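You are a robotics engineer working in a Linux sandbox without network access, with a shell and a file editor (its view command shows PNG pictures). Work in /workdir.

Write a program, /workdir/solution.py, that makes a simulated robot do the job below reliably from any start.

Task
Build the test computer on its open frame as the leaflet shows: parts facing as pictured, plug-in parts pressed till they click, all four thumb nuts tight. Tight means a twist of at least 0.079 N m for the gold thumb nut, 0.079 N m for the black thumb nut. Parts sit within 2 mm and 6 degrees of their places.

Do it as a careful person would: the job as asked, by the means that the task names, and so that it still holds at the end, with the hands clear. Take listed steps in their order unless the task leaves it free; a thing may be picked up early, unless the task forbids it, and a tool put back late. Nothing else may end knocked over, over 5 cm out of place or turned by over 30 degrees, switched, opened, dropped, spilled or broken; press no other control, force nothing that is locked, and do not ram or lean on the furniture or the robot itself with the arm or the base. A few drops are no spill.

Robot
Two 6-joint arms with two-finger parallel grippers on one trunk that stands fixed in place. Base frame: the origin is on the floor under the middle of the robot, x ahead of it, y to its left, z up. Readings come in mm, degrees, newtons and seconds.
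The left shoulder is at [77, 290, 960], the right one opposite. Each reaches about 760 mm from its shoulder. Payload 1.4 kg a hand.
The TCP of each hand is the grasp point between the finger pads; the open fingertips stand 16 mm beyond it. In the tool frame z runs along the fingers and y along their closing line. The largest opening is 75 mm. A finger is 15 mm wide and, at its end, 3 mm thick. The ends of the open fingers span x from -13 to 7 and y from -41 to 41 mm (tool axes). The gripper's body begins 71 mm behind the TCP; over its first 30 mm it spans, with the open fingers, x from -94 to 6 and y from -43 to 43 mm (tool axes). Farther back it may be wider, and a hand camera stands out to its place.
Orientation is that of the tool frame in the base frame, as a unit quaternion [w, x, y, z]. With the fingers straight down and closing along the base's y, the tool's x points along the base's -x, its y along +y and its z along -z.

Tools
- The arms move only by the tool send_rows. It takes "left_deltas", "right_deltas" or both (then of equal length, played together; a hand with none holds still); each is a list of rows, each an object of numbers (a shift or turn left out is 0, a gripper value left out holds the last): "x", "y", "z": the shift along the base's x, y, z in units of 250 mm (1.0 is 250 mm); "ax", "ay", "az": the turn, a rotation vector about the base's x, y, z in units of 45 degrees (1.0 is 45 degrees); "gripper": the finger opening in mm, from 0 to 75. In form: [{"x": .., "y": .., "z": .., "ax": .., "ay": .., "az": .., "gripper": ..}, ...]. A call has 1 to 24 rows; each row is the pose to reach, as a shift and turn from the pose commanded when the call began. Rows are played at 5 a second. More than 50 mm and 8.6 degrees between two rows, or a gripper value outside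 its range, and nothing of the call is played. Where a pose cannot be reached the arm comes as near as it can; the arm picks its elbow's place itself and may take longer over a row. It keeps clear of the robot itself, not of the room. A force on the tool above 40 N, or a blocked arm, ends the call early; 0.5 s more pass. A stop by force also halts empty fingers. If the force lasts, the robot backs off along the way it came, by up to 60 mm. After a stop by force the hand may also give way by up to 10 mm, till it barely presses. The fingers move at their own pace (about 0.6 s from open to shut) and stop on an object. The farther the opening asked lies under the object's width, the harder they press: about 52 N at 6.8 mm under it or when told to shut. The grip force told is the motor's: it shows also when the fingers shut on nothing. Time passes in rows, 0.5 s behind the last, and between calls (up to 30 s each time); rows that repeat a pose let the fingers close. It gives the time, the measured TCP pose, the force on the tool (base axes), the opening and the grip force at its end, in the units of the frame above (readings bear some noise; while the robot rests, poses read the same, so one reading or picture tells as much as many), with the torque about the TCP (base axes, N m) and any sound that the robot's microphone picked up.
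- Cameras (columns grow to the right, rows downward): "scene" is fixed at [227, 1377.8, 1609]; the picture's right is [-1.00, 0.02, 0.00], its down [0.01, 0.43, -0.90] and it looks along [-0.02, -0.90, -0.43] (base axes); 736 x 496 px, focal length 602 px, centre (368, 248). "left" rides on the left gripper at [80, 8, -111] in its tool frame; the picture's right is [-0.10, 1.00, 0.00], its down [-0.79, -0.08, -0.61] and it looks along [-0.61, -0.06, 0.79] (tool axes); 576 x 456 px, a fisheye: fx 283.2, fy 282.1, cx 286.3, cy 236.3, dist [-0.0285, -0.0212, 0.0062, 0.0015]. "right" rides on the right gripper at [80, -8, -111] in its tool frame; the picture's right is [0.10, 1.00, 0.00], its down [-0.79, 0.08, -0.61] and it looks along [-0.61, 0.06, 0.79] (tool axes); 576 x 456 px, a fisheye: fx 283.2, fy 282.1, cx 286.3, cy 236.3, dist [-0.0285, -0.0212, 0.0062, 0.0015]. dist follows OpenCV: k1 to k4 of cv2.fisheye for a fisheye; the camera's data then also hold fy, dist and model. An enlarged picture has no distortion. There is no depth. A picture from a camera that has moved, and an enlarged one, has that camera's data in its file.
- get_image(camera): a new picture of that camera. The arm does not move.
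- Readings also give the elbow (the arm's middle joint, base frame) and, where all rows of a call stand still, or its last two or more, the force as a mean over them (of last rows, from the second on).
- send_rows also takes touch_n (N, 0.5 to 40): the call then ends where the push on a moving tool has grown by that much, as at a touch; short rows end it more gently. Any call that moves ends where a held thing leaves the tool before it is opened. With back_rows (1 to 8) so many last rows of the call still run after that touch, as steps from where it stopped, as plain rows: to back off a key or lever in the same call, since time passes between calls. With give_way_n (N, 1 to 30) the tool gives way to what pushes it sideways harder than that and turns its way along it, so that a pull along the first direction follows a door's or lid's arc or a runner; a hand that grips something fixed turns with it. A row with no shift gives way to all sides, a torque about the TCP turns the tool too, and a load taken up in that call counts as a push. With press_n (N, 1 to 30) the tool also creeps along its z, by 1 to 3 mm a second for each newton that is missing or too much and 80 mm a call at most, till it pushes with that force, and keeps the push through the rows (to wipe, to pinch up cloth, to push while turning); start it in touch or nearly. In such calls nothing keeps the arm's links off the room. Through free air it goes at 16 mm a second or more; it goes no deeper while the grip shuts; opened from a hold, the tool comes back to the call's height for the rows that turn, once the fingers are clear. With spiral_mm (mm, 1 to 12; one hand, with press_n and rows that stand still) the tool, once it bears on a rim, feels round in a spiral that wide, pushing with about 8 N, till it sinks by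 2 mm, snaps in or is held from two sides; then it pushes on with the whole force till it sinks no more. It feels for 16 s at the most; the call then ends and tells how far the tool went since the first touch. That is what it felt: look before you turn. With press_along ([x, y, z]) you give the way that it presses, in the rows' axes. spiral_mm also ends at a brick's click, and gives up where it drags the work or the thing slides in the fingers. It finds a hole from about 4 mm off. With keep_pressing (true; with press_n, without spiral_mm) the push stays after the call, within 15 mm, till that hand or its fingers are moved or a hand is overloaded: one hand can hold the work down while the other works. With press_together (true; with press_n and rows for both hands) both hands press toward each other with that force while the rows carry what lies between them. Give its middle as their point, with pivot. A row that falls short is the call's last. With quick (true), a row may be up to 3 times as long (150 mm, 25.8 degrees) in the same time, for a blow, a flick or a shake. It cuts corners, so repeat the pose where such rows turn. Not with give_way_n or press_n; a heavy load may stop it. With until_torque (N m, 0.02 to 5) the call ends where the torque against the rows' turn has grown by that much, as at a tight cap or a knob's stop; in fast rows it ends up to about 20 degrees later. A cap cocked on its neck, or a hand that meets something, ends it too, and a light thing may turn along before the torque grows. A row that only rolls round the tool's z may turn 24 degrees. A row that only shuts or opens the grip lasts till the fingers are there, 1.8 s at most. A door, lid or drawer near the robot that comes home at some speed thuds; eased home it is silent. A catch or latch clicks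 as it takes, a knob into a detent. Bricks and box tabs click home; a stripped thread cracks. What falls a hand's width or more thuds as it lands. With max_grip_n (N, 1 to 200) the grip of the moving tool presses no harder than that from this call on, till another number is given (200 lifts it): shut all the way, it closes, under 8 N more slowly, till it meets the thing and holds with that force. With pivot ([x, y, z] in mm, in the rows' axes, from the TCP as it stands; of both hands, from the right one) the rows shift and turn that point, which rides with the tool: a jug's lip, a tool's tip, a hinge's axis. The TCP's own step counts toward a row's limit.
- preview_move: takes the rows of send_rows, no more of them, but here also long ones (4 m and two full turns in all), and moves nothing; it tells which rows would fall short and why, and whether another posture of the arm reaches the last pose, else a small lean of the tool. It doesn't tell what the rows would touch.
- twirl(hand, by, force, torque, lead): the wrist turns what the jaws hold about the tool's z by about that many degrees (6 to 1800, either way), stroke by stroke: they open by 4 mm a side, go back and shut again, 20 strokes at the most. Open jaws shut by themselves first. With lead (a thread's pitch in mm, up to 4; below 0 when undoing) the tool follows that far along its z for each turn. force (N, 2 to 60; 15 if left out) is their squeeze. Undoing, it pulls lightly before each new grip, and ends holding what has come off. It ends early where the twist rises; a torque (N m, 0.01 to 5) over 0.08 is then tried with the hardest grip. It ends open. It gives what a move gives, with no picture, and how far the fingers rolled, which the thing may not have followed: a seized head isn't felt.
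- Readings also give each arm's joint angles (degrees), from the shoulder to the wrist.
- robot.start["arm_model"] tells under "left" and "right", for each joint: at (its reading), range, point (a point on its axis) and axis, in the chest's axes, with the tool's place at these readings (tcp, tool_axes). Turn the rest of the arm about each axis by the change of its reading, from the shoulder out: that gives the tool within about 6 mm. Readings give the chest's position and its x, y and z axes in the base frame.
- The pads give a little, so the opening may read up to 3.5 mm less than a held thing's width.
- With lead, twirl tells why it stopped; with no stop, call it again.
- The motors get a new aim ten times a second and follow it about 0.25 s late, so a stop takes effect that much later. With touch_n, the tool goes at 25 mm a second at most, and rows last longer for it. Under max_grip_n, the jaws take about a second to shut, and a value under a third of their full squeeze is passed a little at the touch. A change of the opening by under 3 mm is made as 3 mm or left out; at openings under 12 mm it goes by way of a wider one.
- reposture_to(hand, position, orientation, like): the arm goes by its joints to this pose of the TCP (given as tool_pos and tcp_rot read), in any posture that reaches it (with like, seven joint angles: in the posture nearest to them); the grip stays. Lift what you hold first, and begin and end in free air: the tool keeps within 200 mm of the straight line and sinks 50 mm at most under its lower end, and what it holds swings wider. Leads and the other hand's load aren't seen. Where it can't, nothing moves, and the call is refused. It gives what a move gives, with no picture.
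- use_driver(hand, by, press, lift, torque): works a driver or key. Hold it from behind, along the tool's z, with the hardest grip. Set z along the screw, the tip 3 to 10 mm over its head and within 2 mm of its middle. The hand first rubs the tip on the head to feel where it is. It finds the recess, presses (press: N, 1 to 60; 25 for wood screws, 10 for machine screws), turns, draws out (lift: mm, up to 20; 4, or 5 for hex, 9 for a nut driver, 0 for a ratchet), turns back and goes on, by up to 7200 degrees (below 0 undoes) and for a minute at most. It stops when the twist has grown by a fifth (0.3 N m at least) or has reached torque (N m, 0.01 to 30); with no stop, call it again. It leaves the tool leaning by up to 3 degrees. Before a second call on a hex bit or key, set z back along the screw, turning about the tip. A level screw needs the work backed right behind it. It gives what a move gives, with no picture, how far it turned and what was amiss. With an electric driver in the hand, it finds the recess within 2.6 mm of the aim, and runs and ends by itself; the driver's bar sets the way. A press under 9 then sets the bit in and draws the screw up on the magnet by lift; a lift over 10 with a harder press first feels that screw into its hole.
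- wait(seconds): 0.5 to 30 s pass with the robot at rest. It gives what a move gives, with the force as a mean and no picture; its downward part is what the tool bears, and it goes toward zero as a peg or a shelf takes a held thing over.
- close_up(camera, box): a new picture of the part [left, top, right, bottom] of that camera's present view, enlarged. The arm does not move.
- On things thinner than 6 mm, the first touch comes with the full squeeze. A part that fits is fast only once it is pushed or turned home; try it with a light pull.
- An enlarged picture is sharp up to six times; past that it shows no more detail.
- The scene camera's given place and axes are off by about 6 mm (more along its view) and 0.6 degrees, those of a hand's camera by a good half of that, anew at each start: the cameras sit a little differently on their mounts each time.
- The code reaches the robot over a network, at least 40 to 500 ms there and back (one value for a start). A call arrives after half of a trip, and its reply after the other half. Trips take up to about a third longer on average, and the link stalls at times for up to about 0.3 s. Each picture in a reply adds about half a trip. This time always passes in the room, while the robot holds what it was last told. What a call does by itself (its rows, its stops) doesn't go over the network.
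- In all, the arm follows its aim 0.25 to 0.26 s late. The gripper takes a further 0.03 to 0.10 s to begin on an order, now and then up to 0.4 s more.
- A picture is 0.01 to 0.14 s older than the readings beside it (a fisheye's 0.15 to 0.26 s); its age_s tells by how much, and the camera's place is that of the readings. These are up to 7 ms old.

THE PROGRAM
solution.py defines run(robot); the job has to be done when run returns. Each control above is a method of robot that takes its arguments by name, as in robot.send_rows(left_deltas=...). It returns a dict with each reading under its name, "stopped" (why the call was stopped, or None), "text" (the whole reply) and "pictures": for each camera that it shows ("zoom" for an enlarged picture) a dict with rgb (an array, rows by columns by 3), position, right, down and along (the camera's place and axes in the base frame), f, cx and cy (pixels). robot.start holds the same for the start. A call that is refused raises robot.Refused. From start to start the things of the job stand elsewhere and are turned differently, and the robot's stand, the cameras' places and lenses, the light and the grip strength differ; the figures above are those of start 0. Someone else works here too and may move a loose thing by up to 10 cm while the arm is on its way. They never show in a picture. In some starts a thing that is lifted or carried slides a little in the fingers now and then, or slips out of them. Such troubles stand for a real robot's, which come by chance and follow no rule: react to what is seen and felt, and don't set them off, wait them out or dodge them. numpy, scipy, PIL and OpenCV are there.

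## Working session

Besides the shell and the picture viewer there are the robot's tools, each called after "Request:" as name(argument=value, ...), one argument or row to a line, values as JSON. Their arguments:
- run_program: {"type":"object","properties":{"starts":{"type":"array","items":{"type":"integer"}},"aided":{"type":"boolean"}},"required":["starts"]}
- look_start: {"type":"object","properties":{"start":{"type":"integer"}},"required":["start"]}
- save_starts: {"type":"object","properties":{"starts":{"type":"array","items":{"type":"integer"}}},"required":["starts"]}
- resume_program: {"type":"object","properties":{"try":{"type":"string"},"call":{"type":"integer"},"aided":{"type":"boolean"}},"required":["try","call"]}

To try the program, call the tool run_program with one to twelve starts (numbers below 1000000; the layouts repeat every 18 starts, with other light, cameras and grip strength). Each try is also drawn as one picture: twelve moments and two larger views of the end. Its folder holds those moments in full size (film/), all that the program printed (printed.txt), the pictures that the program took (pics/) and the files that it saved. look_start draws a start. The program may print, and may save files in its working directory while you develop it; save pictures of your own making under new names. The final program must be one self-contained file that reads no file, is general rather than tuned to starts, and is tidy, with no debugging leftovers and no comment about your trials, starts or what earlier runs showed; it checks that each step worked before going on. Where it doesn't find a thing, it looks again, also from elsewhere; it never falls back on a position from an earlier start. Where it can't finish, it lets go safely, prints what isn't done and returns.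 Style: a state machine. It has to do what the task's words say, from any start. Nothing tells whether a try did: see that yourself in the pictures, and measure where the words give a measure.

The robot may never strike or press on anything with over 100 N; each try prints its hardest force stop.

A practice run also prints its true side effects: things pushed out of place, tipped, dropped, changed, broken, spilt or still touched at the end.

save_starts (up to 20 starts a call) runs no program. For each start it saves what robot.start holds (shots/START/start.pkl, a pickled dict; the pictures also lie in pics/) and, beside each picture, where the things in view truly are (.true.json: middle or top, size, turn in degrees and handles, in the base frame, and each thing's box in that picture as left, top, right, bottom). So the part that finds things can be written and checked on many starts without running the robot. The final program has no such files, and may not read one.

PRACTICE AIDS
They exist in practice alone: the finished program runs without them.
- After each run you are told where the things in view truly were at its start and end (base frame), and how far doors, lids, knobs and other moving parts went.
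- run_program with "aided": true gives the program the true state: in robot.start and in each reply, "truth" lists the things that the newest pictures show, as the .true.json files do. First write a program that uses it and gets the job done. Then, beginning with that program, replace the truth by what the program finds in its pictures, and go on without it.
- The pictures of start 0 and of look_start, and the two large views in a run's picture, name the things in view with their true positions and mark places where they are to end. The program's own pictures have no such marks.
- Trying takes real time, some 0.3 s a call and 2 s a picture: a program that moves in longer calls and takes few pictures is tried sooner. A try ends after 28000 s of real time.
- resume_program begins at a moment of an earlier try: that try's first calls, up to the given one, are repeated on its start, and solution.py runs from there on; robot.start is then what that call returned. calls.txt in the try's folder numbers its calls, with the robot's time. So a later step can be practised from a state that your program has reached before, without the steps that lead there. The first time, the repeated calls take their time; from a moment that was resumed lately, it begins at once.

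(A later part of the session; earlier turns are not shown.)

```bash
cd /workdir; sed -n 1,400p src/i_skills.py
```

```text
# ---------------------------------------------------------------------- goals

class Seat:
    """Where a part belongs. rim: how far above it the part meets its socket. early: how far above it to let go.
    lee: how far toward the near side to come down, so as to pass a tall neighbour."""

    good_enough = 10.0

    def __init__(self, computer, name, local, rim, way="laid", early=0.0, lee=0.0):
        self.computer, self.name, self.local, self.rim, self.early, self.lee = computer, name, local, rim, early, lee
        self.screwed, self.plugged = way == "screwed", way == "plugged"
        self.forces = () if early else (6, 12, 18, 23, 27) if self.plugged else (5,)
        self.snug, self.fast, self.presses, self.hardest, self.turned, self.slant = False, False, 0, 0.0, 0.0, 0.0

    def poses(self, kind):
        count = 24 if kind.repeats > 4 else kind.repeats
        return np.array([self.computer.pose @ self.local @ pose(axes=rz(360 * k / count)) for k in range(count)])

    def align(self, thing):
        """Of the poses that count as seated, settles on the one that is most like a part's."""
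        self.local = inverse(self.computer.pose) @ min(self.poses(thing.kind), key=lambda place: gap(place, thing.pose)[1])

    def holds(self, across, low, high):
        """Whether a part has its foot in the socket and is not wedged, going by its sideways error and its least and greatest height."""
        return (across < 3.0 or across < 6.5 and low < self.rim - 2.5) and high < min(self.rim + 1.0, low + 7.0)

    def options(self, planner, thing, grasps):
        """The poses that count as seated, with the cost and finger room for each arm and grasp."""
        places = self.poses(thing.kind)
        released = np.array([raised(place, 3.5 if self.screwed else self.early) for place in places])
        relief = planner.scene.relief(thing, extra=[(thing.shape, released[0])])
        costs, rooms = planner.standing_costs(grasps, released, relief, 3.0, 2.0)
        if len(places) == 2:
            costs[1] += 4.0
        if self.screwed:
            turning = np.maximum.accumulate([np.roll(costs, steps, axis=0) for steps in range(7)])
            costs = np.minimum(turning[6], turning[3] + 8.0)
        for place, side, index in np.argwhere(np.isfinite(costs) & (len(self.forces) > 1)):
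            arm, frame = planner.arms[side], grasps.frames[index]
            strength = arm.strength(arm.calibration.roughly(places[place] @ frame), inverse(frame)[:3, 3])
            costs[place, side, index] += max(max(self.forces) - strength, 0.0) * (0.05 * min(self.rim, 10.0) + self.presses)
        return places, costs, rooms


class Aside:
    """Any free place on the bench outside a banned region."""

    good_enough = 40.0

    def __init__(self, banned):
        self.banned = banned

    def options(self, planner, thing, grasps):
        relief = planner.scene.relief(thing)
        places = planner.bench_places(thing.kind, relief, thing.kind.stands[0], self.banned)
        costs, rooms = planner.taking_costs(grasps, places, relief, relief)
        return places, costs + 6.0 * (places[:, 2, 2] < 0.9)[:, None, None], rooms


def seats(computer):
    """The leaflet's steps in their order."""
    def on_board(x, y, z):
        return pose(np.add(BOARD_ON_FRAME, (x, y, z)))

    x, y = CPU_AT
    steps = [("mainboard", on_board(0, 0, 0), 9.3),
             *(("gold nut", on_board(-HOLE_SPREAD, side * HOLE_SPREAD, 0), 7.7, "screwed", 8.5) for side in (1, -1)),
             ("processor", on_board(x, y, 3.3), 2.5),
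             ("contact frame", on_board(x, y, 5.9), 13.7),
             ("heat sink", on_board(-13, 53, 1), 3.8, "plugged"),
             *(("black nut", on_board(x, y + side * STUD_SPREAD, 12.9), 6.7, "screwed", 6.5) for side in (1, -1)),
             ("power module", on_board(-4, -76, 1), 9.9, "plugged"),
             *(("memory", on_board(slot, 0, 1), 5.9, "plugged") for slot in (-44, -63)),
             ("cooler", on_board(x, y, 7.6), 5.3, "plugged"),
             ("fan", on_board(x + CRADLE_AT[0], y, 7.6 + CRADLE_AT[2] + 40), 18.0, "plugged", 10.0, 6.0),
             ("button", pose((-62, -99, PLATE_TOP)), 5.2, "plugged"),
             ("drive", pose((35, -101, PLATE_TOP + 1)), 21.0, "plugged"),
             ("card", on_board(16, 76, 1), 9.3, "plugged")]
    return [Seat(computer, *step) for step in steps]


# --------------------------------------------------------------------- skills

OUTLOOKS = (((400, 430, 1000), 10, 5), ((400, 150, 1000), -20, 5), ((500, 130, 990), -25, 20), ((520, 380, 990), -15, 20))
NOOKS = (((370, 300, 950), 0, -12), ((600, 220, 935), -10, 30), ((370, 150, 945), -45, -8), ((570, 70, 935), -30, 30),
         ((400, 400, 945), 45, 0), ((600, 400, 935), 10, 30))


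class Skills:
    """What the hands can do, each with a check that it worked."""

    def __init__(self, scene):
        self.scene, self.planner, self.arms = scene, Planner(scene), scene.arms

    # ---- moving and looking

    def other(self, arm):
        return self.arms[arm is self.arms[0]]

    def travel(self, arm, q):
        arm.watching = False
        if self.scene.bench.local is None or not arm.oriented:
            arm.follow([q])
        else:
            arm.follow(self.planner.way(arm, q), 40.0 if arm.load is None else 30.0 if arm.load.shape.radius > 20 else 16.0)

    def go(self, arm, tool):
        self.travel(arm, within_range(arm.calibration.exact(tool)))

    def park(self, arm):
        if np.abs(arm.goal - arm.resting).max() > 1.0:
            self.travel(arm, arm.resting)

    def make_way(self, arm):
        """Sends the other arm out of the way."""
        self.park(self.other(arm))

    def look_from(self, arm, outlook, first=False):
        (x, y, z), yaw, pitch = outlook
        mirror = arm.chain.mirror
        self.make_way(arm)
        if self.scene.bench.local is not None:
            ground = self.scene.relief().maps[-1].take(Relief.cells(np.array([x, y * mirror])))
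            z = max(z, ground + 45.0 + 2.0 * (0 if arm.load is None else arm.load.shape.radius))
        self.travel(arm, within_range(arm.chain.joints(pose((x, y * mirror, z), hand_axes(yaw * mirror, pitch)))))
        if arm.load is None and arm.opening < 70:
            arm.grip(75)
        if not arm.oriented:
            self.scene.calibrate(arm)
        if first:
            self.scene.orient(arm)
        if arm.oriented:
            self.scene.scan(arm)

    def look_over(self, thing, swing):
        """Scans the surroundings of a thing, or of the place where it was lost, with the nearer hand."""
        point = thing.last[:3, 3] if thing.local is None else thing.middle
        arm = min(self.arms, key=lambda arm: norm((point - arm.chain.base)[:2]))
        way = (point - arm.chain.base) * (1, 1, 0)
        x, y, _ = arm.chain.base + unit(way) * np.clip(norm(way), 330, 500)
        yaw, pitch = math.degrees(math.atan2(way[1], way[0])) + swing, np.interp(norm(way), (420, 600), (5, 22))
        self.look_from(arm, ((max(x, 330), y * arm.chain.mirror, BENCH_TOP + 195), yaw * arm.chain.mirror, pitch))
        if thing.local is None:
            self.scene.look_back(arm, thing)

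    def examine(self, fan, swing):
        """Looks the standing fan in the face."""
        for arm in sorted(self.arms, key=lambda arm: norm((fan.middle - arm.chain.base)[:2])):
            self.make_way(arm)
            path = self.planner.vantage(arm, fan, fan.middle, rz(swing) @ fan.pose[:3, 0])
            if path is not None:
                arm.grip(75)
                arm.follow(path)
                view = self.scene.zoom(arm, apply(fan.pose, fan.shape.corners), 20.0)
                if not self.scene.measure(arm, view, fan, SETTLED, NUDGED, 0.38):
                    return fan.forget()
                return self.scene.turn_fan(view, fan)

    def get_clear(self, arm):
        """Brings a hand up out of whatever it was at, and finds out whether it still holds its load."""
        if arm.load is not None:
            arm.grip(0)
            if not arm.holds(arm.load.width):
                self.lose(arm)
        if arm.load is None and 3 < arm.opening < 70:
            arm.grip(arm.opening + 5)
        inward = unit((arm.chain.base - arm.tool[:3, 3]) * (1, 1, 0))
        for way in (UP, -arm.tool[:3, 2], unit(UP + inward)) if arm.tool[2, 3] < BENCH_TOP + 185 else ():
            with contextlib.suppress(Trouble):
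                return arm.slide(shifted(arm.tool, 45.0 * way), 8.0)

    def lay_down(self, arm):
        """Leaves a held thing on a free place, if it can be, as it lies best."""
        move = self.planner.plan(arm.load, Aside(None))
        if move is None or move.action == "hand_over":
            self.shed(arm)
        else:
            self.put_down(move)

    def shed(self, arm):
        """Lays down a load that may hang any way from the fingers, along an arc that folds it back."""
        radius, base, relief = arm.load.shape.radius, arm.chain.base, self.scene.relief()
        spots = [spot for share in (1.3, 0.8, 0.3) for spot in self.planner.free_spots(relief, share * radius)
                 if 300 < norm((spot - base)[:2]) < 460]
        if not spots:
            raise Trouble(f"there is no room to lay the {arm.load.name} down")
        way, length = unit((spots[0] - base) * (1, 1, 0)), min(2.0 * radius - 10.0, 120.0)
        start = pose(spots[0] + (TIP + 3.0) * UP - 0.5 * length * way, hand_axes(math.degrees(math.atan2(way[1], way[0])), 0))
        self.make_way(arm)
        self.withdraw(arm, max(BENCH_TOP + 150.0 + length - arm.tool[2, 3], 0.0))
        self.go(arm, raised(start, 140.0 + length))
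        for height in np.linspace(length, 0, math.ceil(length / 10) + 1):
            aim = shifted(start, height * UP + math.sqrt(length ** 2 - height ** 2) * way)
            arm.slide(aim)
            if arm.tool[2, 3] > aim[2, 3] + 16.0:
                break
        self.ease(arm)
        arm.grip(arm.load.width + 25.0)
        self.lose(arm)
        self.withdraw(arm, 60.0)

    # ---- taking and leaving

    def pick(self, move, thing):
        if self.take(move, thing):
            move.arm.slide(raised(move.arm.tool, 35.0), 8.0)
            self.check_hold(move.arm)

    def take(self, move, thing):
        """Takes hold of a thing, unless it turns out to lie otherwise than planned. Gives whether it did."""
        arm, scene = move.arm, self.scene
        self.make_way(arm)
        arm.grip(move.opening)
        self.go(arm, thing.pose @ move.grasp @ backed(STAND_OFF))
        if not self.find_again(arm, thing):
            return False
        grasp = one_grasp(thing.kind, move.grasp, move.width)
        costs, rooms = self.planner.standing_costs(grasp, scene.grounded(thing)[None], scene.relief(thing), steep=0.0)
        if not np.isfinite(costs[0, self.arms.index(arm), 0]):
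            return False
        if abs(move.width + 2 * Relief.GAPS[rooms[0, 0]] - move.opening) > 1:
            arm.grip(move.width + 2 * Relief.GAPS[rooms[0, 0]])
        self.close_on(arm, thing, move.grasp, move.width)
        return True

    def headroom(self, thing, grasp):
        """How far to raise a grasp so that the fingers are over the thing."""
        tips = apply(thing.pose @ grasp, (0, 0, TIP))
        return max(apply(thing.pose, thing.shape.corners)[:, 2].max() - tips[2] + 18.0, 35.0)

    def close_on(self, arm, thing, grasp, width):
        """Brings the open fingers round a thing and takes it."""
        before, near = (thing.pose @ grasp @ backed(distance) for distance in (32.0, 12.0))
        arm.follow(arm.line(arm.tool, before) + arm.line(before, near), 12.0)
        self.pinch(arm, thing, grasp, width, -10.0 * near[:3, 2])
        held = inverse(thing.pose) @ arm.tool
        square = turn(np.degrees(np.cross(held[:3, 1], grasp[:3, 1]))) if thing.kind.repeats <= 4 else np.eye(3)
        held = pose(held[:3, 3] + grasp[:3, 1] * ((grasp[:3, 3] - held[:3, 3]) @ grasp[:3, 1]), square @ held[:3, :3])
        thing.put(inverse(held), variances((1.1, 0.4, 1.0, 1.0, 1.5, 1.0)), arm)
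        arm.load, thing.width = thing, width

    def pinch(self, arm, thing, grasp, width, back):
        depth, blocked = min(1.0, 0.06 * np.ptp(thing.shape.corners, axis=0).min() + 0.3), 0
        for attempt in range(7):
            arm.approach(thing.pose @ grasp, back)
            if attempt == 0 and not (self.scene.look_at(arm, thing, STILL, SLIPPED if thing.hand else NUDGED) or self.hidden(arm, thing)):
                raise Trouble(f"the {thing.name} is not between the fingers")
            miss = (inverse(thing.pose @ grasp) @ arm.tool)[:3, 3]
            trace("close_on miss", miss)
            if np.all(np.abs(miss) < np.array([1.5, 1.5, depth]) * (1 + 0.15 * attempt)):
                break
            if miss[2] < -4.5:
                blocked += 1
                if blocked == 3:
                    raise Trouble(f"the fingers do not get round the {thing.name}")
                above = grasp @ backed(4.0 - miss[2])
                self.settle(arm, lambda: thing.pose @ above, back)
                self.scene.look_at(arm, thing, UNSURE if thing.hand else SETTLED)
        arm.grip(0)
        trace("gripped", arm.opening, width)
        if not arm.holds(width) or arm.opening > width + 2.5:
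            arm.grip(width + 12)
            raise Trouble(f"the fingers shut to {arm.opening:.0f} mm on the {thing.name}")

    def check_hold(self, arm):
        thing = arm.load
        if not arm.holds(thing.width):
            raise Trouble(f"the {thing.name} slipped out of the fingers")

    def lose(self, arm):
        self.scene.distrust(arm.load.middle)
        arm.load.forget()
        arm.load = None

    def let_go(self, arm, opening, spread=(1.0, 1.0, 1.0, 1.5, 1.5, 2.0)):
        thing, place = arm.load, arm.load.pose
        arm.grip(opening)
        thing.put(place, variances(spread))
        arm.load = None

    def put_down(self, move):
        arm, thing = move.arm, move.arm.load
        self.make_way(arm)
        self.go(arm, raised(move.place, 22.0) @ inverse(thing.local))
        self.check_hold(arm)
        self.scene.look_at(arm, thing, SLIDING, SLIPPED)
        arm.approach(raised(move.place, 4.0) @ inverse(thing.local), 10.0 * UP)
        arm.slide(raised(move.place, -2.5) @ inverse(thing.local), 2.5)
        self.ease(arm)
        self.let_go(arm, move.opening)
        thing.local = settled(thing.kind, thing.local, apply(move.place, thing.shape.corners)[:, 2].min())
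        arm.slide(raised(arm.tool @ backed(STAND_OFF), 3.0), 8.0)

    def hand_over(self, move, thing):
        giver, taker, scene = thing.hand, move.arm, self.scene
        self.make_way(giver)
        self.go(giver, move.place @ inverse(thing.local))
        self.check_hold(giver)
        scene.look_at(giver, thing, SLIDING, SLIPPED)
        taker.grip(move.opening)
        self.go(taker, thing.pose @ move.grasp @ backed(STAND_OFF))
        if not scene.look_at(taker, thing, UNSURE, SLIPPED):
            raise Trouble(f"the {taker.side} hand does not see the {thing.name} in the other one")
        width = thing.width
        self.close_on(taker, thing, move.grasp, move.width)
        giver.load = None
        taker.slide(taker.tool)
        giver.grip(width + 14)
        giver.slide(giver.tool @ backed(STAND_OFF), 10.0)
        self.park(giver)
        self.check_hold(taker)

    def draw(self, move):
        """Draws the frame along by one of its studs, taking some of its weight."""
        arm, scene, frame = move.arm, self.scene, self.scene.computer
        self.make_way(arm)
        self.go(arm, raised(frame.pose @ move.grasp, 35.0))
        if not scene.look_at(arm, frame, STANDING, NUDGED):
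            frame.forget()
            raise Trouble("the frame is not where it was")
        arm.grip(move.opening)
        arm.slide(raised(frame.pose @ move.grasp, 12.0))
        self.pinch(arm, frame, move.grasp, move.width, 10.0 * UP)
        start, tips = arm.tool, (0, 0, TIP - 4)
        with contextlib.suppress(Trouble):
            arm.haul(arm.line(start, shifted(start, move.shift)), 10.0 * unit(move.shift) + 8.0 * UP, tips)
        trace("drawn", move.shift, apply(arm.tool, tips) - apply(start, tips), gap(start, arm.tool), arm.force, arm.opening)
        arm.push(arm.tool, np.zeros(3), tips)
        shift = (apply(arm.tool, tips) - apply(start, tips)) * (1, 1, 0)
        stud = min(STUDS, key=lambda stud: norm(move.grasp[:2, 3] - stud))
        frame.put(towed(frame, apply(frame.pose, (*stud, 0)), shift)[-1], variances((6, 6, 0.2, 0.1, 0.1, 5)))
        arm.grip(move.opening)
        self.withdraw(arm, 60.0)
        arm.grip(75)
        if not scene.measure(arm, scene.picture(arm), frame):
            frame.forget()

    def drag(self, move, thing):
        """Slides a thing along under the fingertips."""
        arm, tips = move.arm, np.array([0.0, 0.0, TIP])
        self.make_way(arm)
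        arm.grip(move.opening)
        self.go(arm, raised(thing.pose @ move.grasp, 30.0))
        if not self.find_again(arm, thing):
            return
        self.settle(arm, lambda: raised(thing.pose @ move.grasp, 4.0), 10.0 * UP)
        arm.slide(raised(thing.pose @ move.grasp, -1.0), 2.5)
        force = min(4.0 if thing.shape.radius < 20 else 6.0, 0.47 * arm.strength(arm.posture.q, tips))
        arm.push(arm.tool, -force * UP, tips)
        start, end = arm.tool, move.place @ move.grasp
        end[2, 3] = start[2, 3]
        arm.haul(arm.line(start, end), force * (0.45 * unit(move.shift) - UP), tips)
        trace("dragged", move.shift, apply(arm.tool, tips) - apply(start, tips), arm.force)
        arm.push(arm.tool, np.zeros(3), tips)
        self.withdraw(arm, 45.0)
        thing.put(move.place, variances((8, 8, 1.0, 1.5, 1.5, 10)))
        if not self.scene.look_at(arm, thing, least=0.47):
            thing.forget()

    def shove(self, move, thing):
        """Pushes a thing along from the side with the shut fingertips."""
        arm, tips = move.arm, np.array([0.0, 0.0, TIP])
        self.make_way(arm)
        arm.grip(0)
        self.go(arm, raised(thing.pose @ move.grasp, self.headroom(thing, move.grasp)))
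        if not self.find_again(arm, thing):
            return
        start = thing.pose @ move.grasp
        self.settle(arm, lambda: raised(start, 12.0), 10.0 * UP)
        arm.slide(start, 4.0)
        arm.haul(arm.line(start, shifted(start, move.shift)), 1.2 * unit(move.shift), tips)
        trace("shoved", move.shift, apply(arm.tool, tips) - apply(start, tips), arm.force)
        arm.slide(shifted(arm.tool, -3.0 * unit(move.shift)), 3.0)
        self.withdraw(arm, self.headroom(thing, move.grasp) + 10.0)
        arm.grip(75)
        thing.put(move.place, variances((8, 8, 2.0, 3.0, 3.0, 10)))
        if not self.scene.look_at(arm, thing, least=0.5):
            thing.forget()

    def tip_up(self, move, thing):
        """Pushes the flat fan against a tray's edge and rolls it up on end over that edge."""
        arm, wall, tips = move.arm, move.place, np.array([0.0, 0.0, TIP])
        tools, forces = tipping_path(move.grasp)
        self.make_way(arm)
        arm.grip(move.opening)
        self.go(arm, raised(wall @ shifted(tools[0], (-22, 0, 0)), 40.0))
        if not self.find_again(arm, thing):
            return
        self.scene.turn_fan(self.scene.zoom(arm, apply(thing.pose, thing.shape.corners)), thing)
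        outermost = apply(inverse(wall) @ thing.pose, thing.shape.corners)[:, 0].min()
        arm.approach(wall @ shifted(tools[0], (outermost + 76.0, 0, 0)), 25.0 * UP)
        tools, forces = wall @ tools, forces @ wall[:3, :3].T
        arm.haul(arm.line(arm.tool, tools[0]), 0.5 * forces[0], tips)
        arm.push(tools[0], forces[0], tips)
        trace("against", (inverse(tools[0]) @ arm.tool)[:3, 3], arm.force)
        arm.haul([arm.calibration.exact(tool) for tool in tools], forces, tips)
        trace("tipped", (inverse(tools[-1]) @ arm.tool)[:3, 3], arm.force)
        arm.push(arm.tool, np.zeros(3), tips)
```

```bash
cd /workdir; sed -n 400,772p src/i_skills.py
```

```text
        arm.push(arm.tool, np.zeros(3), tips)
        self.withdraw(arm, 45.0)
        arm.grip(75)
        lying = max(SQUARE_TURNS, key=lambda axes: np.sum(axes * (inverse(wall) @ thing.pose)[:3, :3]))
        thing.put(wall @ pose((8.5, 0, 40), ry(90) @ lying), variances((3, 5, 2, 3, 5, 4), wall[:3, :3]))
        if not self.scene.look_at(arm, thing, least=0.47):
            thing.forget()

    def find_again(self, arm, thing):
        """Whether a thing on the bench still lies much as it did, as far as the camera can tell."""
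        before, wobbly = thing.pose, self.scene.is_loose(thing) and (thing.shape.radius > 25 or thing.last is not None)
        if not (self.scene.look_at(arm, thing, SETTLED, NUDGED + TOPPLED * wobbly, 0.38) or self.hidden(arm, thing)):
            thing.forget()
            return False
        return gap(before, thing.pose)[0] < 15 and not (thing.shape.radius < 20 and self.scene.reconsider(arm, thing))

    def hidden(self, arm, thing):
        arm.lens.eye = arm.eye
        return self.scene.exposure(arm.lens, thing) < 0.35

    def ease(self, arm):
        arm.push(arm.tool, -2.0 * UP, apply(arm.load.local, arm.load.shape.middle), 3)

    def withdraw(self, arm, height=40.0):
        arm.slide(raised(arm.tool, height), 8.0)

    # ---- fitting

    def place(self, seat):
        return self.scene.computer.pose @ seat.local

    def miss(self, thing, seat):
        """The largest sideways error at the lower corners of a part, and their least and greatest height."""
        feet = thing.shape.feet.mean(0, keepdims=True) if thing.kind.repeats > 4 else thing.shape.feet
        errors = apply(inverse(self.place(seat)) @ thing.pose, feet) - feet
        return errors[np.hypot(errors[:, 0], errors[:, 1]).argmax(), :2], np.array([errors[:, 2].min(), errors[:, 2].max()])

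    def sight_in(self, arm, thing, seat):
        """Measures a part and the computer in one picture, and again from the side if the other hand is watching."""
        scene, found, seen = self.scene, False, False
        for k, eye in enumerate([arm, self.other(arm)][:1 + self.other(arm).watching] + [arm]):
            if eye is arm and k and found and seen:
                break
            points = apply(thing.pose, thing.shape.corners)
            points = np.vstack([points[points[:, 2] < points[:, 2].min() + 70], self.place(seat)[:3, 3]])
            wide = eye is arm and (thing.shape.radius > 100 or k and not found)
            view = scene.picture(eye) if wide else scene.zoom(eye, points, 22.0 + 12.0 * (eye is arm and k > 0))
            found |= scene.measure(eye, view, scene.computer, STANDING, NUDGED)
            changes = (STANDING, TOPPLED) if thing.hand is None else (SLIDING if eye is arm else UNSURE, SLIPPED)
            seen |= scene.measure(eye, view, thing, *changes)
        if not found:
            scene.computer.forget()
            raise Trouble("the computer is not where it was")
        return seen

    def call_witness(self, thing):
        """Has the idle hand come and watch a held part from the side."""
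        arm = self.other(thing.hand)
        foot = apply(thing.pose, (*thing.shape.middle[:2], thing.shape.low[2] + 10.0))
        path = None if arm.watching else self.planner.vantage(arm, thing, foot, thing.hand.tool[:3, 1])
        trace("witness", path and path[-1])
        if path is not None:
            if arm.opening < 70:
                arm.grip(75)
            arm.follow(path)
            arm.watching = True

    def watch(self, arm, thing, seat):
        self.check_hold(arm)
        if not self.sight_in(arm, thing, seat):
            raise Trouble(f"the {thing.name} is not seen in the fingers")

    def hover(self, arm, thing, seat):
        """Brings a held part just over its socket."""
        for attempt in range(4):
            arm.approach(raised(self.place(seat), seat.rim + 2.8) @ inverse(thing.local), 10.0 * UP)
            if attempt == 0:
                self.watch(arm, thing, seat)
            across, heights = self.miss(thing, seat)
            trace("hover", across, heights.min(), heights.max(), arm.goal - arm.posture.q)
            if heights.min() > seat.rim + 14.0:
                raise Trouble(f"the {thing.name} is caught on its way down")
            if norm(across) < 1.0 + 0.2 * attempt:
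                return

    def lower(self, arm, thing, seat, height):
        """Aims a held part at a height over its place."""
        arm.slide(raised(self.place(seat), height) @ inverse(thing.local), 2.5)
        trace("lower", *self.miss(thing, seat), arm.force, arm.heard)

    def bear_down(self, arm, thing, seat, force):
        """Presses a held part straight down where it stands."""
        arm.push(arm.tool, -force * UP, apply(thing.local, (0, 0, thing.shape.low[2])))
        trace("bear", force, *self.miss(thing, seat), arm.force, arm.heard)

    def inside(self, thing, seat):
        across, heights = self.miss(thing, seat)
        if seat.rim < 3.0:
            return norm(across) < 1.2 and heights.max() < seat.rim + 0.3
        return norm(across) < 2.2 and heights.max() < seat.rim - min(2.0, 0.35 * seat.rim)

    def carry_to(self, arm, thing, seat):
        """Brings a held part over its socket and looks at both. One that has landed on a neighbour is moved off it."""
        def over():
            return self.place(seat) @ pose((-seat.lee, 0, seat.rim + 16.0)) @ inverse(thing.local)

        self.make_way(arm)
        self.go(arm, over())
        self.check_hold(arm)
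        if thing.width < 18 and thing.shape.radius > 25:
            self.call_witness(thing)
        self.watch(arm, thing, seat)
        if self.miss(thing, seat)[1].min() > seat.rim + 32.0:
            self.withdraw(arm, 10.0)
            arm.slide(raised(over(), (arm.tool - over())[2, 3]), 4.0)
            arm.slide(over(), 6.0)
            self.watch(arm, thing, seat)

    def feel_in(self, arm, thing, seat, radius):
        """Lowers a held part into its socket, feeling round for it if it lands on the rim."""
        self.hover(arm, thing, seat)
        self.lower(arm, thing, seat, seat.rim - 3.0)
        if not self.inside(thing, seat):
            self.bear_down(arm, thing, seat, 4.0)
        if not self.inside(thing, seat):
            foot = apply(thing.local, (0, 0, thing.shape.low[2]))
            arm.stir(raised(self.place(seat), seat.rim - 1.0) @ inverse(thing.local), radius, 4.0, foot)
            trace("stir", *self.miss(thing, seat), arm.force, arm.heard)

    def look_in_touch(self, arm, thing, seat):
        self.call_witness(thing)
        arm.calibration.wander(20.0)
        self.watch(arm, thing, seat)
        arm.calibration.wander(20.0)
        trace("in touch", *self.miss(thing, seat))

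    def insert(self, arm, thing, seat, radius):
        """One try at setting a held part into its socket and pressing it home. Gives whether it is in."""
        self.feel_in(arm, thing, seat, radius)
        if not self.inside(thing, seat) and not arm.clicked:
            self.look_in_touch(arm, thing, seat)
        across, heights = self.miss(thing, seat)
        if self.inside(thing, seat):
            self.lower(arm, thing, seat, seat.early - 1.5)
        elif not (seat.plugged and norm(across) < 1.3 and heights.max() < seat.rim - 0.5):
            return arm.clicked
        self.press_home(arm, thing, seat)
        if heights.max() > seat.rim - 2.5 and seat.plugged and not (arm.clicked or seat.early):
            self.look_in_touch(arm, thing, seat)
            return self.inside(thing, seat)
        return True

    def press_home(self, arm, thing, seat):
        """Presses a held part ever harder, until it clicks or the arm has no more to give."""
        seat.hardest = arm.strength(arm.posture.q, thing.local[:3, 3])
        with contextlib.suppress(Trouble):
            for force in np.unique(np.minimum(seat.forces, seat.hardest)):
                if not arm.clicked:
                    self.bear_down(arm, thing, seat, force)
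            self.ease(arm)

    def fit(self, move, seat):
        """Sets a held part into its place, presses it till it clicks if it is to, and lets go of it."""
        arm, thing = move.arm, move.arm.load
        self.carry_to(arm, thing, seat)
        arm.clicked = False
        if not any(self.insert(arm, thing, seat, radius) for radius in (1.5, 2.0, 2.0, 2.5, 3.0)):
            raise Trouble(f"the {thing.name} does not go into its place")
        self.leave(move, seat)

    def refit(self, move, thing, seat):
        """Takes a new hold of a part that stands high in its socket, and presses it again."""
        if self.take(move, thing):
            move.arm.clicked = False
            self.lower(move.arm, thing, seat, -1.5)
            self.press_home(move.arm, thing, seat)
            self.leave(move, seat)

    def leave(self, move, seat):
        arm, thing = move.arm, move.arm.load
        self.let_go(arm, move.opening)
        self.retire(arm, thing, seat, self.headroom(thing, inverse(thing.pose) @ arm.tool))

    def retire(self, arm, thing, seat, height):
        """Draws a hand back from a part, which is fast if it has clicked and not popped out again."""
        seat.fast = seat.plugged and arm.clicked
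        self.expect(thing, seat)
        self.withdraw(arm, height)
        seat.fast &= arm.clicked

    def expect(self, thing, seat):
        """Takes a part that has been let go of to stand in its socket, where one with a narrow foot may lean."""
        height, feet = 0.3 * seat.rim * (seat.plugged and not seat.fast), thing.shape.feet
        leaning = np.clip(140.0 / np.ptp(feet, axis=0)[1::-1], 1.0, 1.0 if seat.fast else 4.0)
        about_foot = lever(shifted(self.place(seat), self.place(seat)[:3, :3] @ feet.mean(0)), apply(self.place(seat), thing.shape.middle))
        doubt = about_foot @ variances((0.4, 0.4, 1.0 + 0.5 * height, *leaning, 0.7)) @ about_foot.T
        thing.put_on(self.scene.computer, raised(seat.local, height), doubt)

    def press(self, thing, seat):
        """Sets a part that stands in its socket upright under the fingertips, and presses it until it clicks."""
        arm, touch, opening, point = self.planner.prod(thing, self.place(seat), seat.presses)

        def leaning():
            return shifted(self.place(seat) @ touch, apply(thing.pose - self.place(seat), point))

        self.make_way(arm)
        self.go(arm, raised(leaning(), 25.0))
        self.sight_in(arm, thing, seat)
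        across, heights = self.miss(thing, seat)
        if not seat.holds(norm(across), *heights):
            return arm
        arm.grip(opening)
        upright, tips, way = self.place(seat) @ touch, apply(inverse(touch), point), -unit(self.place(seat)[:3, :3] @ point)
        self.settle(arm, lambda: raised(leaning(), 3.0), 8.0 * UP)
        arm.clicked = False
        arm.slide(raised(leaning(), -1.0), 2.5)
        with contextlib.suppress(Trouble):
            arm.push(arm.tool, -5.0 * UP, tips)
            arm.haul(arm.line(arm.tool, raised(upright, (arm.tool - upright)[2, 3])), 5.0 * way, tips)
        with contextlib.suppress(Trouble):
            self.force_home(arm, thing, seat, upright, tips, way)
        arm.push(arm.tool, np.zeros(3), tips, 3)
        self.retire(arm, thing, seat, 25.0)
        return arm

    def force_home(self, arm, thing, seat, upright, tips, way):
        """Pushes ever harder with the fingertips until there is a click. If the part leans away, the next try allows for that."""
        axes, narrow = self.place(seat)[:3, :3], np.ptp(thing.shape.feet, axis=0)[:2].argmin()
        across, along = axes[:, narrow], axes[:, 1 - narrow]
        way = way + seat.slant * across

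        def drift():
            return (arm.tool - upright)[:3, 3] @ across

        def righted():
            roll = turn_of(arm.tool[:3, :3] @ upright[:3, :3].T) @ along
            return shifted(turned_about(arm.tool, arm.tool[:3, 3], turn(-roll * along)), -drift() * across)

        with contextlib.suppress(Trouble):
            for force in np.unique(np.minimum((14, 21, 27, 31, 35), arm.strength(arm.posture.q, tips, way))):
                arm.push(righted(), force * way, tips)
                trace("press", force, drift(), (arm.tool - upright)[:3, 3], turn_of(arm.tool @ inverse(upright)), arm.force, arm.heard)
                if arm.clicked or abs(drift()) > 5.0 + 0.12 * force + seat.presses:
                    seat.slant -= 0.05 * np.sign(drift())
                    return
        if not arm.clicked:
            arm.thrust(righted(), min(44.0 + 6.0 * seat.presses, 58.0) * (way + (0, 0, 0.06, -0.06)[seat.presses % 4] * along), tips)

    def settle(self, arm, target, back):
        """Comes to a pose again and again until the hand is close to it."""
        for attempt in range(4):
            arm.approach(target(), back)
            if norm((arm.tool - target())[:2, 3]) < 1.2 + 0.3 * attempt:
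                return

    # ---- thumb nuts

    def orbit(self, arm, tool, middle, relief, elbow):
        """How far a hand can go round a vertical axis from a pose: clockwise (below zero) and the other way."""
        angles = np.arange(-240, 241, 10)
        tools = np.array([turned_about(tool, middle, rz(angle)) for angle in angles])
        q = arm.calibration.roughly(tools)
        free = (leeway(q) > 3) & np.isfinite(self.planner.reach_costs(arm, tools, relief)) & (q[:, 2] > elbow)
        free &= (relief.room(tools, np.full(len(tools), 15.0)) >= 0) & (np.abs(q[:, 5] - q[24, 5]) < np.abs(angles) + 60)
        return angles[(angles <= 0) & ~free].max(initial=-250) + 10, angles[(angles >= 0) & ~free].min(initial=250) - 10

    def start_nut(self, arm, thing, seat):
        """Gets a held nut onto its stud and turns it until it holds against a light pull."""
        for radius in (1.5, 2.0, 2.0, 2.5, 3.0):
            self.feel_in(arm, thing, seat, radius)
            start, middle = arm.tool, thing.pose[:3, 3]
            angle = np.clip(self.orbit(arm, raised(start, 6.0), middle, self.scene.relief(), 25)[0], -120, -40)
            arm.spin(start, angle, 7.0, -4.0 * UP, middle)
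            low = self.miss(thing, seat)[1].max()
            arm.push(arm.tool, 6.5 * UP, np.zeros(3))
            high = self.miss(thing, seat)[1].max()
            trace("start nut", angle, low, high, arm.force, arm.opening)
            self.check_hold(arm)
            if high < low + 4.5:
                return
            self.withdraw(arm, 12.0)
            arm.spin(arm.tool, -angle, 12.0)
        raise Trouble(f"the {thing.name} does not catch its thread")

    def strokes(self, arm, thing, seat):
        """The worth of the handiest stroke round a nut's place, the hand's pose at its end and its angle."""
        middle, relief, options = self.place(seat)[:3, 3], self.scene.relief(thing), []
        way = middle - arm.chain.base
        for pitch, swing in itertools.product((0, 10, 20, 30, 40), (0, 45, -45)):
            axes = hand_axes(math.degrees(math.atan2(way[1], way[0])) + swing, pitch)
            tool = pose(middle + UP * (seat.early + 3.0 + 0.4 * (pitch > 0)) - axes @ (0.1 * pitch, 0.0, TIP - 3.0), axes)
            first, last = self.orbit(arm, tool, middle, relief, 38)
            options.append((last - first - 1.5 * pitch - 200 * (last - first < 40), turned_about(tool, middle, rz(first)), last - first))
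        return max(options, key=lambda option: option[0])

    def fasten(self, move, seat):
        """Starts a held nut on its stud and lets go of it."""
        arm, thing = move.arm, move.arm.load
        self.carry_to(arm, thing, seat)
        seat.snug, seat.turned = False, 0.0
        self.start_nut(arm, thing, seat)
        self.ease(arm)
        self.let_go(arm, 21.0)
        self.withdraw(arm, 18.0)

    def tighten(self, thing, seat):
        """Turns a started nut stroke by stroke until the wrist feels it tight, and once more in a short stroke."""
        def worth(option):
            return option[1] + 90 * (gap(option[0].tool, thing.pose)[0] < 60)

        thing.put_on(self.scene.computer, raised(seat.local, 3.0), variances((0.3, 0.3, 2.0, 0.5, 0.5, 1.0)))
        arm, _, end, angle = max(((arm, *self.strokes(arm, thing, seat)) for arm in self.arms), key=worth)
        trace("strokes", arm.side, end[2, 2], angle)
        if angle < 30:
            raise Trouble(f"no hand can go round the {thing.name}")
        end = self.stand_round(arm, thing, seat, end)
        middle = self.place(seat)[:3, 3]
        for _ in range(math.ceil(3400 / angle)):
            stroke, snug = min(angle, 70) if seat.snug else angle, seat.snug
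            arm.spin(end, stroke, 22.0, middle=middle, opening=21.0)
            seat.turned, held = seat.turned + stroke, False
            with contextlib.suppress(Trouble):
                arm.spin(turned_about(end, middle, rz(stroke)), -stroke, 18.0, middle=middle, opening=0.0)
                held = arm.holds(thing.width)
            lag, torque = arm.chain.mirror * (arm.posture.q[5] - arm.aim[5]), -arm.moment @ arm.tool[:3, 2]
            trace("stroke", held, seat.turned, lag, torque, arm.opening, (arm.tool - end)[:3, 3], arm.heard)
            seat.snug = lag > 1.15 or lag > 0.8 and torque > 0.1 if held else seat.turned > 1700
            if snug and seat.snug:
                seat.fast = True
                arm.grip(21.0)
                self.expect(thing, seat)
                self.withdraw(arm, 25.0)
                return arm
            if not held:
                arm.grip(21.0)
                raise Trouble(f"the fingers have slipped off the {thing.name}")
        raise Trouble(f"the {thing.name} does not get tight")

    def stand_round(self, arm, thing, seat, tool):
        """Brings the open fingers round a nut on its stud."""
        local = inverse(self.place(seat)) @ tool
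        if gap(arm.tool, thing.pose)[0] < 60 and not seat.turned:
            arm.follow([arm.calibration.exact(raised(tool, 18.0))])
        else:
            self.make_way(arm)
            self.go(arm, raised(tool, 30.0))
            if not self.sight_in(arm, thing, seat):
                seat.snug = False
                thing.forget()
                raise Trouble(f"the {thing.name} has left its stud")
        tool = self.place(seat) @ local
        if abs(arm.opening - 21.0) > 3:
            arm.grip(21.0)
        arm.approach(raised(tool, 9.0), 9.0 * UP)
        arm.slide(tool, 3.0)
        return tool

    def inspect(self, arm, thing, seat):
        """Looks at a part that has been let go of. Gives its sideways error and its least and greatest height over its place."""
        arm.grip(75)
        if not self.sight_in(arm, thing, seat):
            return np.inf, np.inf, np.inf
        across, heights = self.miss(thing, seat)
        trace("inspect", across, heights.min(), heights.max())
        return norm(across), *heights

    def join(self, thing, seat):
        """Makes a fitted part one with the computer."""
        computer = self.scene.computer
        computer.shape = joined([(computer.shape, pose()), (thing.shape, seat.local)])
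        computer.kind = Kind(computer.shape, GREEN, 0.0, rests=[pose()])
        self.scene.things.remove(thing)
        thing.local = None
```

```bash
cd /workdir; for d in runs/04[5-9]* runs/05* runs/060*; do if grep -q "choose processor" $d/printed.txt 2>/dev/null; then echo "== $d"; awk '/choose processor/{p=1} /choose contact/{p=0} p' $d/printed.txt | grep -E "hover|lower|bear|stir|inspect|Trouble|in touch" | cut -c1-150; fi; done
```

```text
== runs/045_start22
hover [-0.47 -0.2 ] 6.09 6.3 [ 0.03 -0.05  0.42 -0.6   0.18  0.07]
lower [ 1.77 -1.45] [1.95 2.49] [-0.1 -0.9  2.6] 
bear 4.0 [ 0.98 -2.15] [1.6  2.04] [-1.6  1.6  1.3] 
stir [-0.13 -0.1 ] [-0.01  0.22] [0.  0.1 2.9] 
lower [ 1.19 -0.16] [0.85 1.14] [ 1.4 -0.6  0.8] 
bear 5 [-0.22 -0.65] [0.36 0.71] [ 0.7 -0.8  3.2] 
inspect [-0.02  0.29] -0.52 -0.07
== runs/045_start33
Trouble in 'deliver': the computer is not where it was
Trouble in 'deliver': the computer is not where it was
== runs/047_start18
hover [1.18 0.71] 5.58 5.65 [ 0.16  0.02  0.2  -0.18  0.03 -0.21]
hover [-0.35 -0.41] 3.03 3.36 [-0.23 -0.24  0.11  0.03 -0.43  0.04]
lower [ 0.28 -1.13] [1.59 1.83] [0.3 0.9 2.2] 
lower [ 0.24 -0.3 ] [1.33 1.46] [0.9 0.8 3.6] 
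bear 5.0 [-1.37  1.35] [-0.09  0.14] [-1.2  0.   3.2] 
inspect [-0.21 -0.18] -0.44 -0.13
== runs/047_start24
hover [1.11 0.05] 5.07 5.62 [-0.09  0.68 -1.17  1.14 -0.34 -0.04]
hover [-0.46 -0.04] 2.29 2.49 [-0.02 -0.42  0.24 -0.05  0.02 -0.09]
lower [-0.24  0.24] [1.63 1.72] [-2.2  0.8  2.2] 
lower [ 0.45 -0.75] [2.34 2.39] [0.  0.2 1.2] 
bear 5.0 [ 0.31 -1.47] [1.9  1.97] [0.4 0.2 3.7] 
inspect [ 1.33 -0.08] -0.36 0.31
== runs/049_start23
Trouble in 'deliver': the left arm was stopped: stopped in row 5 (left hand): the held thing left the tool; the commanded pose is now the measured one
Trouble in 'search': no processor is to be seen
Trouble in 'search': no processor is to be seen
Trouble in 'search': no processor is to be seen
Trouble in 'search': no processor is to be seen
== runs/049_start24
hover [0.64 0.08] 4.97 5.13 [ 0.12  0.16 -0.23  0.14  0.14  0.37]
lower [-0.21  0.42] [0.49 0.64] [-1.8  1.  -0.2] 
lower [0.06 0.21] [0.49 0.63] [-0.5 -0.4  2.3] 
bear 5.0 [-0.83 -0.98] [-0.04  0.27] [-2.4 -0.3  3.6] 
inspect [0.38 0.28] -0.79 -0.33
== runs/050_start25
hover [-0.32  0.65] 4.64 4.79 [-0.06  0.05 -0.1   0.09 -0.13 -0.08]
lower [-0.47 -0.87] [1.66 1.8 ] [-1.1  0.5  2.8] 
lower [-0.63 -0.56] [1.66 1.8 ] [-0.7  0.9  3. ] 
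bear 5.0 [-0.35  0.79] [1.19 1.49] [0.9 0.  5. ] 
inspect [ 0.28 -0.42] -0.83 -0.62
== runs/050_start28
Trouble in 'deliver': DROP processor at [437. 324. 811.]
Trouble in 'deliver': DROP processor at [414. 292. 809.]
Trouble in 'deliver': next
== runs/051_start27
hover [ 0.54 -0.34] 5.9 6.15 [ 0.03  0.13  0.01 -0.03  0.34  0.2 ]
lower [ 0.68 -0.69] [1.13 1.27] [0.1 0.8 2.6] 
lower [ 0.2  -0.34] [-0.07  0.08] [-1.3  0.5  0. ] 
bear 5.0 [ 0.82 -1.28] [-0.76 -0.63] [0.4 0.  3.4] 
inspect [-0.1  -0.33] -1.0 -0.77
== runs/051_start34
hover [0.73 1.79] 5.32 5.61 [-0.12  0.28 -0.4   0.45  0.17 -0.4 ]
hover [-0.6   0.07] 6.0 6.08 [ 0.01  0.    0.29 -0.25 -0.07 -0.01]
lower [-0.63  0.59] [1.66 1.89] [ 0.9 -0.6  3.7] 
lower [-0.84  0.08] [1.66 1.89] [-0.5 -0.6  1.9] 
bear 5.0 [-0.15  1.02] [1.31 1.56] [-1.  -0.5  3.7] 
inspect [0.18 0.67] 1.09 2.14
Trouble in 'check': the processor does not sit right
Trouble in 'pick': the fingers shut to 52 mm on the processor
hover [1.16 0.93] 4.73 4.82 [-0.11  0.22 -0.35  0.26  0.07 -0.34]
hover [-0.04  0.41] 4.65 4.89 [ 0.07  0.06 -0.07  0.11  0.29  0.03]
lower [-1.41  0.64] [1.42 1.79] [ 1.  -0.1  2.2] 
bear 4.0 [-0.94  1.47] [1.14 1.64] [ 0.9 -0.1  3.8] 
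stir [-0.47  1.72] [0.87 1.07] [ 0.  -1.4  4.3] 
in touch [-0.35  2.92] [1.05 1.9 ]
hover [0.46 1.33] 4.71 4.8 [-0.06  0.18 -0.07  0.05  0.12 -0.04]
hover [0.5  0.11] 3.25 3.41 [-0.05 -0.27  0.13 -0.04 -0.05 -0.15]
lower [ 0.35 -0.22] [0.68 0.95] [-0.3  1.2  0.8] 
lower [-0.38 -0.94] [-1.29 -1.17] [ 0.5 -1.  -0.6] 
bear 5.0 [ 0.24 -0.  ] [-1.59 -1.52] [ 0.2 -0.3  3.7] 
Trouble in 'deliver': the left arm was stopped: out of reach
hover [1.   0.83] 4.9 5.19 [-0.03  0.08 -0.02 -0.12  0.28 -0.  ]
hover [-0.96 -0.23] 4.81 5.03 [-0.03  0.02 -0.03  0.13 -0.2   0.32]
lower [ 0.04 -0.29] [-0.66 -0.36] [-0.4 -0.1  2. ] 
lower [-0.18 -0.47] [-0.86 -0.56] [-0.4  0.1  2.6] 
bear 5.0 [ 0.18 -0.48] [-0.86 -0.79] [ 1.1 -0.1  5.5] 
inspect [ 0.28 -0.12] -0.36 -0.34
== runs/052_start26
hover [-0.54  1.1 ] 3.62 3.95 [ 0.06 -0.34  0.38 -0.31 -0.04 -0.19]
hover [ 0.61 -1.18] 5.51 5.77 [-0.16 -0.24  0.55 -0.16 -0.3  -0.28]
hover [ 0.38 -0.6 ] 5.87 6.04 [-0.08 -0.05  0.24 -0.12 -0.14  0.11]
lower [-0.79 -0.1 ] [1.66 2.04] [-0.1  0.6  2.1] 
lower [-0.58 -0.15] [0.63 0.99] [1.  0.  1.6] 
bear 5.0 [-0.94  1.  ] [-0.47  0.09] [-1.7  0.9  3.1] 
inspect [-0.24  0.2 ] -0.49 0.36
== runs/052_start51
Trouble in 'pick': the left arm was stopped: stopped in row 10 (left hand): the held thing left the tool; the commanded pose is now the measured one
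hover [-0.69  1.85] 5.22 5.32 [ 0.08  0.41 -0.79  0.51 -0.01 -0.05]
hover [0.49 0.18] 6.41 6.52 [ 0.09 -0.06  0.41 -0.48  0.1   0.01]
lower [ 1.55 -1.03] [2.11 2.24] [ 0.7 -0.4  3.2] 
bear 4.0 [ 1.53 -0.78] [2.14 2.16] [-0.1  0.7  1.9] 
stir [2.35 0.1 ] [2.2  2.22] [1.4 0.  5.1] 
in touch [2.83 0.06] [2.12 2.35]
hover [0.04 0.49] 5.37 5.5 [ 0.07  0.19 -0.26  0.2   0.14 -0.  ]
lower [-0.24  1.06] [1.7  1.84] [-1.5  1.2  2.1] 
lower [-0.47  0.77] [1.7  1.84] [-0.8  1.4  2.6] 
bear 5.0 [-0.51  1.01] [1.72 1.85] [-0.2 -0.6  4.2] 
inspect [-0.16 -0.21] -0.56 -0.3
== runs/054_start19
hover [0.74 1.11] 5.31 5.77 [-0.06 -0.06  0.14 -0.01 -0.4  -0.13]
hover [-1.33  0.75] 5.08 5.37 [ 0.1   0.07 -0.13 -0.22  0.2   0.43]
hover [ 0.38 -0.22] 6.05 6.22 [ 0.09  0.1   0.08 -0.09  0.23  0.09]
lower [0.31 0.49] [1.44 1.51] [-1.   0.4  1. ] 
lower [0.23 0.35] [1.46 1.5 ] [-2.   0.   1.9] 
bear 5.0 [-0.5  -0.74] [0.85 0.89] [-0.4  0.   3.3] 
inspect [0.33 0.17] -0.59 0.22
== runs/054_start30
hover [-0.76 -0.45] 5.76 5.84 [-0.09  0.11 -0.07 -0.11  0.12  0.23]
lower [-0.33  0.18] [1.74 1.84] [-0.5  1.1  0.8] 
lower [-0.12 -0.2 ] [0.44 0.55] [-0.9  0.4  1.3] 
bear 5.0 [-0.46 -0.91] [-0.06  0.04] [-1.   0.7  3.4] 
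inspect [-0.14 -0.06] -0.0 0.29
== runs/055_start45
hover [-0.21 -1.41] 5.36 5.36 [-0.04  0.39 -0.76  0.4   0.02  0.18]
hover [-0.24 -0.22] 5.39 5.53 [-0.04  0.11 -0.17  0.11 -0.13  0.11]
lower [ 0.28 -0.28] [0.78 0.92] [-0.7  0.9  2. ] 
lower [ 0.27 -0.22] [0.81 0.89] [-1.2 -0.1  3.6] 
bear 5.0 [ 0.02 -0.41] [0.36 0.37] [1.2 0.3 4.2] 
inspect [-0.27 -0.2 ] -0.65 -0.35
== runs/055_start52
hover [0.31 0.96] 6.57 6.73 [-0.04  0.1   0.18 -0.27  0.23 -0.08]
hover [-0.31  0.31] 6.24 6.4 [-0.03 -0.24  0.68 -0.6  -0.06 -0.06]
lower [-2.27  0.76] [2.   2.27] [ 1.1 -0.6  3. ] 
bear 4.0 [-1.93  1.79] [1.41 1.77] [0.5 0.3 3.2] 
stir [-1.8   1.39] [0.9 1.1] [-0.1  0.6  3.4] 
in touch [-1.73  1.17] [1.75 2.01]
hover [ 2.46 -0.55] 2.22 2.62 [-0.19 -0.03 -0.63  0.4  -0.24  0.05]
hover [-0.04  0.21] 5.65 5.78 [-0.   -0.16  0.41 -0.39  0.05  0.07]
lower [-0.63 -0.48] [-0.44 -0.19] [-0.4 -0.8 -0.3] 
lower [-0.51 -0.07] [-0.48 -0.36] [ 0.4 -0.6  3.2] 
bear 5.0 [-0.24  0.15] [-0.89 -0.78] [-0.7  1.   3.5] 
inspect [ 0.31 -0.03] -0.13 0.0
== runs/056_start63
hover [ 3.22 -0.92] 6.78 7.16 [-0.14 -0.01  0.44 -0.38  0.44  0.28]
hover [-0.73 -1.7 ] 1.96 2.09 [-0.02  0.04 -0.84  0.68 -0.01  0.11]
hover [-0.29 -0.38] 5.02 5.2 [-0.06  0.1  -0.24  0.15 -0.28 -0.35]
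lower [ 0.29 -1.12] [0.24 0.42] [-0.6  0.5  2. ] 
lower [-0.49 -1.06] [0.04 0.25] [-0.3 -0.9  2.7] 
bear 5.0 [-0.55 -1.31] [-0.05  0.15] [ 1.2 -1.7  3.4] 
inspect [-0.23 -0.23] -0.73 -0.33
== runs/056_start69
hover [1.12 0.96] 6.22 6.28 [ 0.13  0.12  0.01 -0.08 -0.01  0.21]
hover [ 0.6  -1.37] 5.18 5.29 [-0.09 -0.14  0.28 -0.01 -0.01  0.23]
hover [-1.18  0.49] 3.8 3.89 [-0.05  0.03 -0.42  0.3  -0.02 -0.21]
lower [-0.79  0.32] [1.36 1.59] [0.2 1.  0.5] 
lower [0.11 0.45] [0.48 0.61] [-0.1 -0.5  2.2] 
bear 5.0 [-0.41 -0.16] [0.35 0.45] [-2.   0.9  3.7] 
inspect [0.   0.22] -0.56 0.13
== runs/060_start32
hover [-2.14 -0.09] 4.93 5.06 [-0.01  0.39 -0.79  0.52 -0.05  0.21]
hover [0.64 0.65] 4.28 4.46 [-0.01 -0.13  0.04  0.11 -0.21 -0.23]
lower [ 0.82 -0.48] [2.16 2.36] [0.3 0.2 4. ] 
lower [ 0.93 -0.27] [2.26 2.34] [0.1 0.4 4.9] 
bear 5.0 [1.17 0.66] [2.  2.2] [-0.6  0.2  4. ] 
inspect [-0.12  0.79] 0.74 2.65
Trouble in 'check': the processor does not sit right
hover [-0.1  -0.11] 5.5 5.59 [ 0.02  0.11 -0.12  0.1   0.11  0.  ]
lower [-1.09 -0.07] [2.57 2.63] [ 0.7 -0.2  3.1] 
lower [-1.    0.18] [2.47 2.53] [-2.6  0.1  3.3] 
bear 5.0 [-1.36 -0.77] [2.36 2.64] [-0.3  0.5  3.9] 
inspect [-1.21  0.06] -0.58 1.84
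== runs/060_start35
hover [0.16 0.46] 5.72 5.82 [ 0.04  0.1  -0.04 -0.05  0.21  0.01]
lower [0.36 0.18] [-0.64 -0.59] [-0.8  0.2  1.4] 
lower [0.58 0.49] [-0.63 -0.6 ] [-0.5  0.6  0.5] 
bear 5.0 [0.27 0.89] [-1.01 -0.9 ] [0.3 0.  2.7] 
inspect [-0.29  0.27] -0.51 0.34
```

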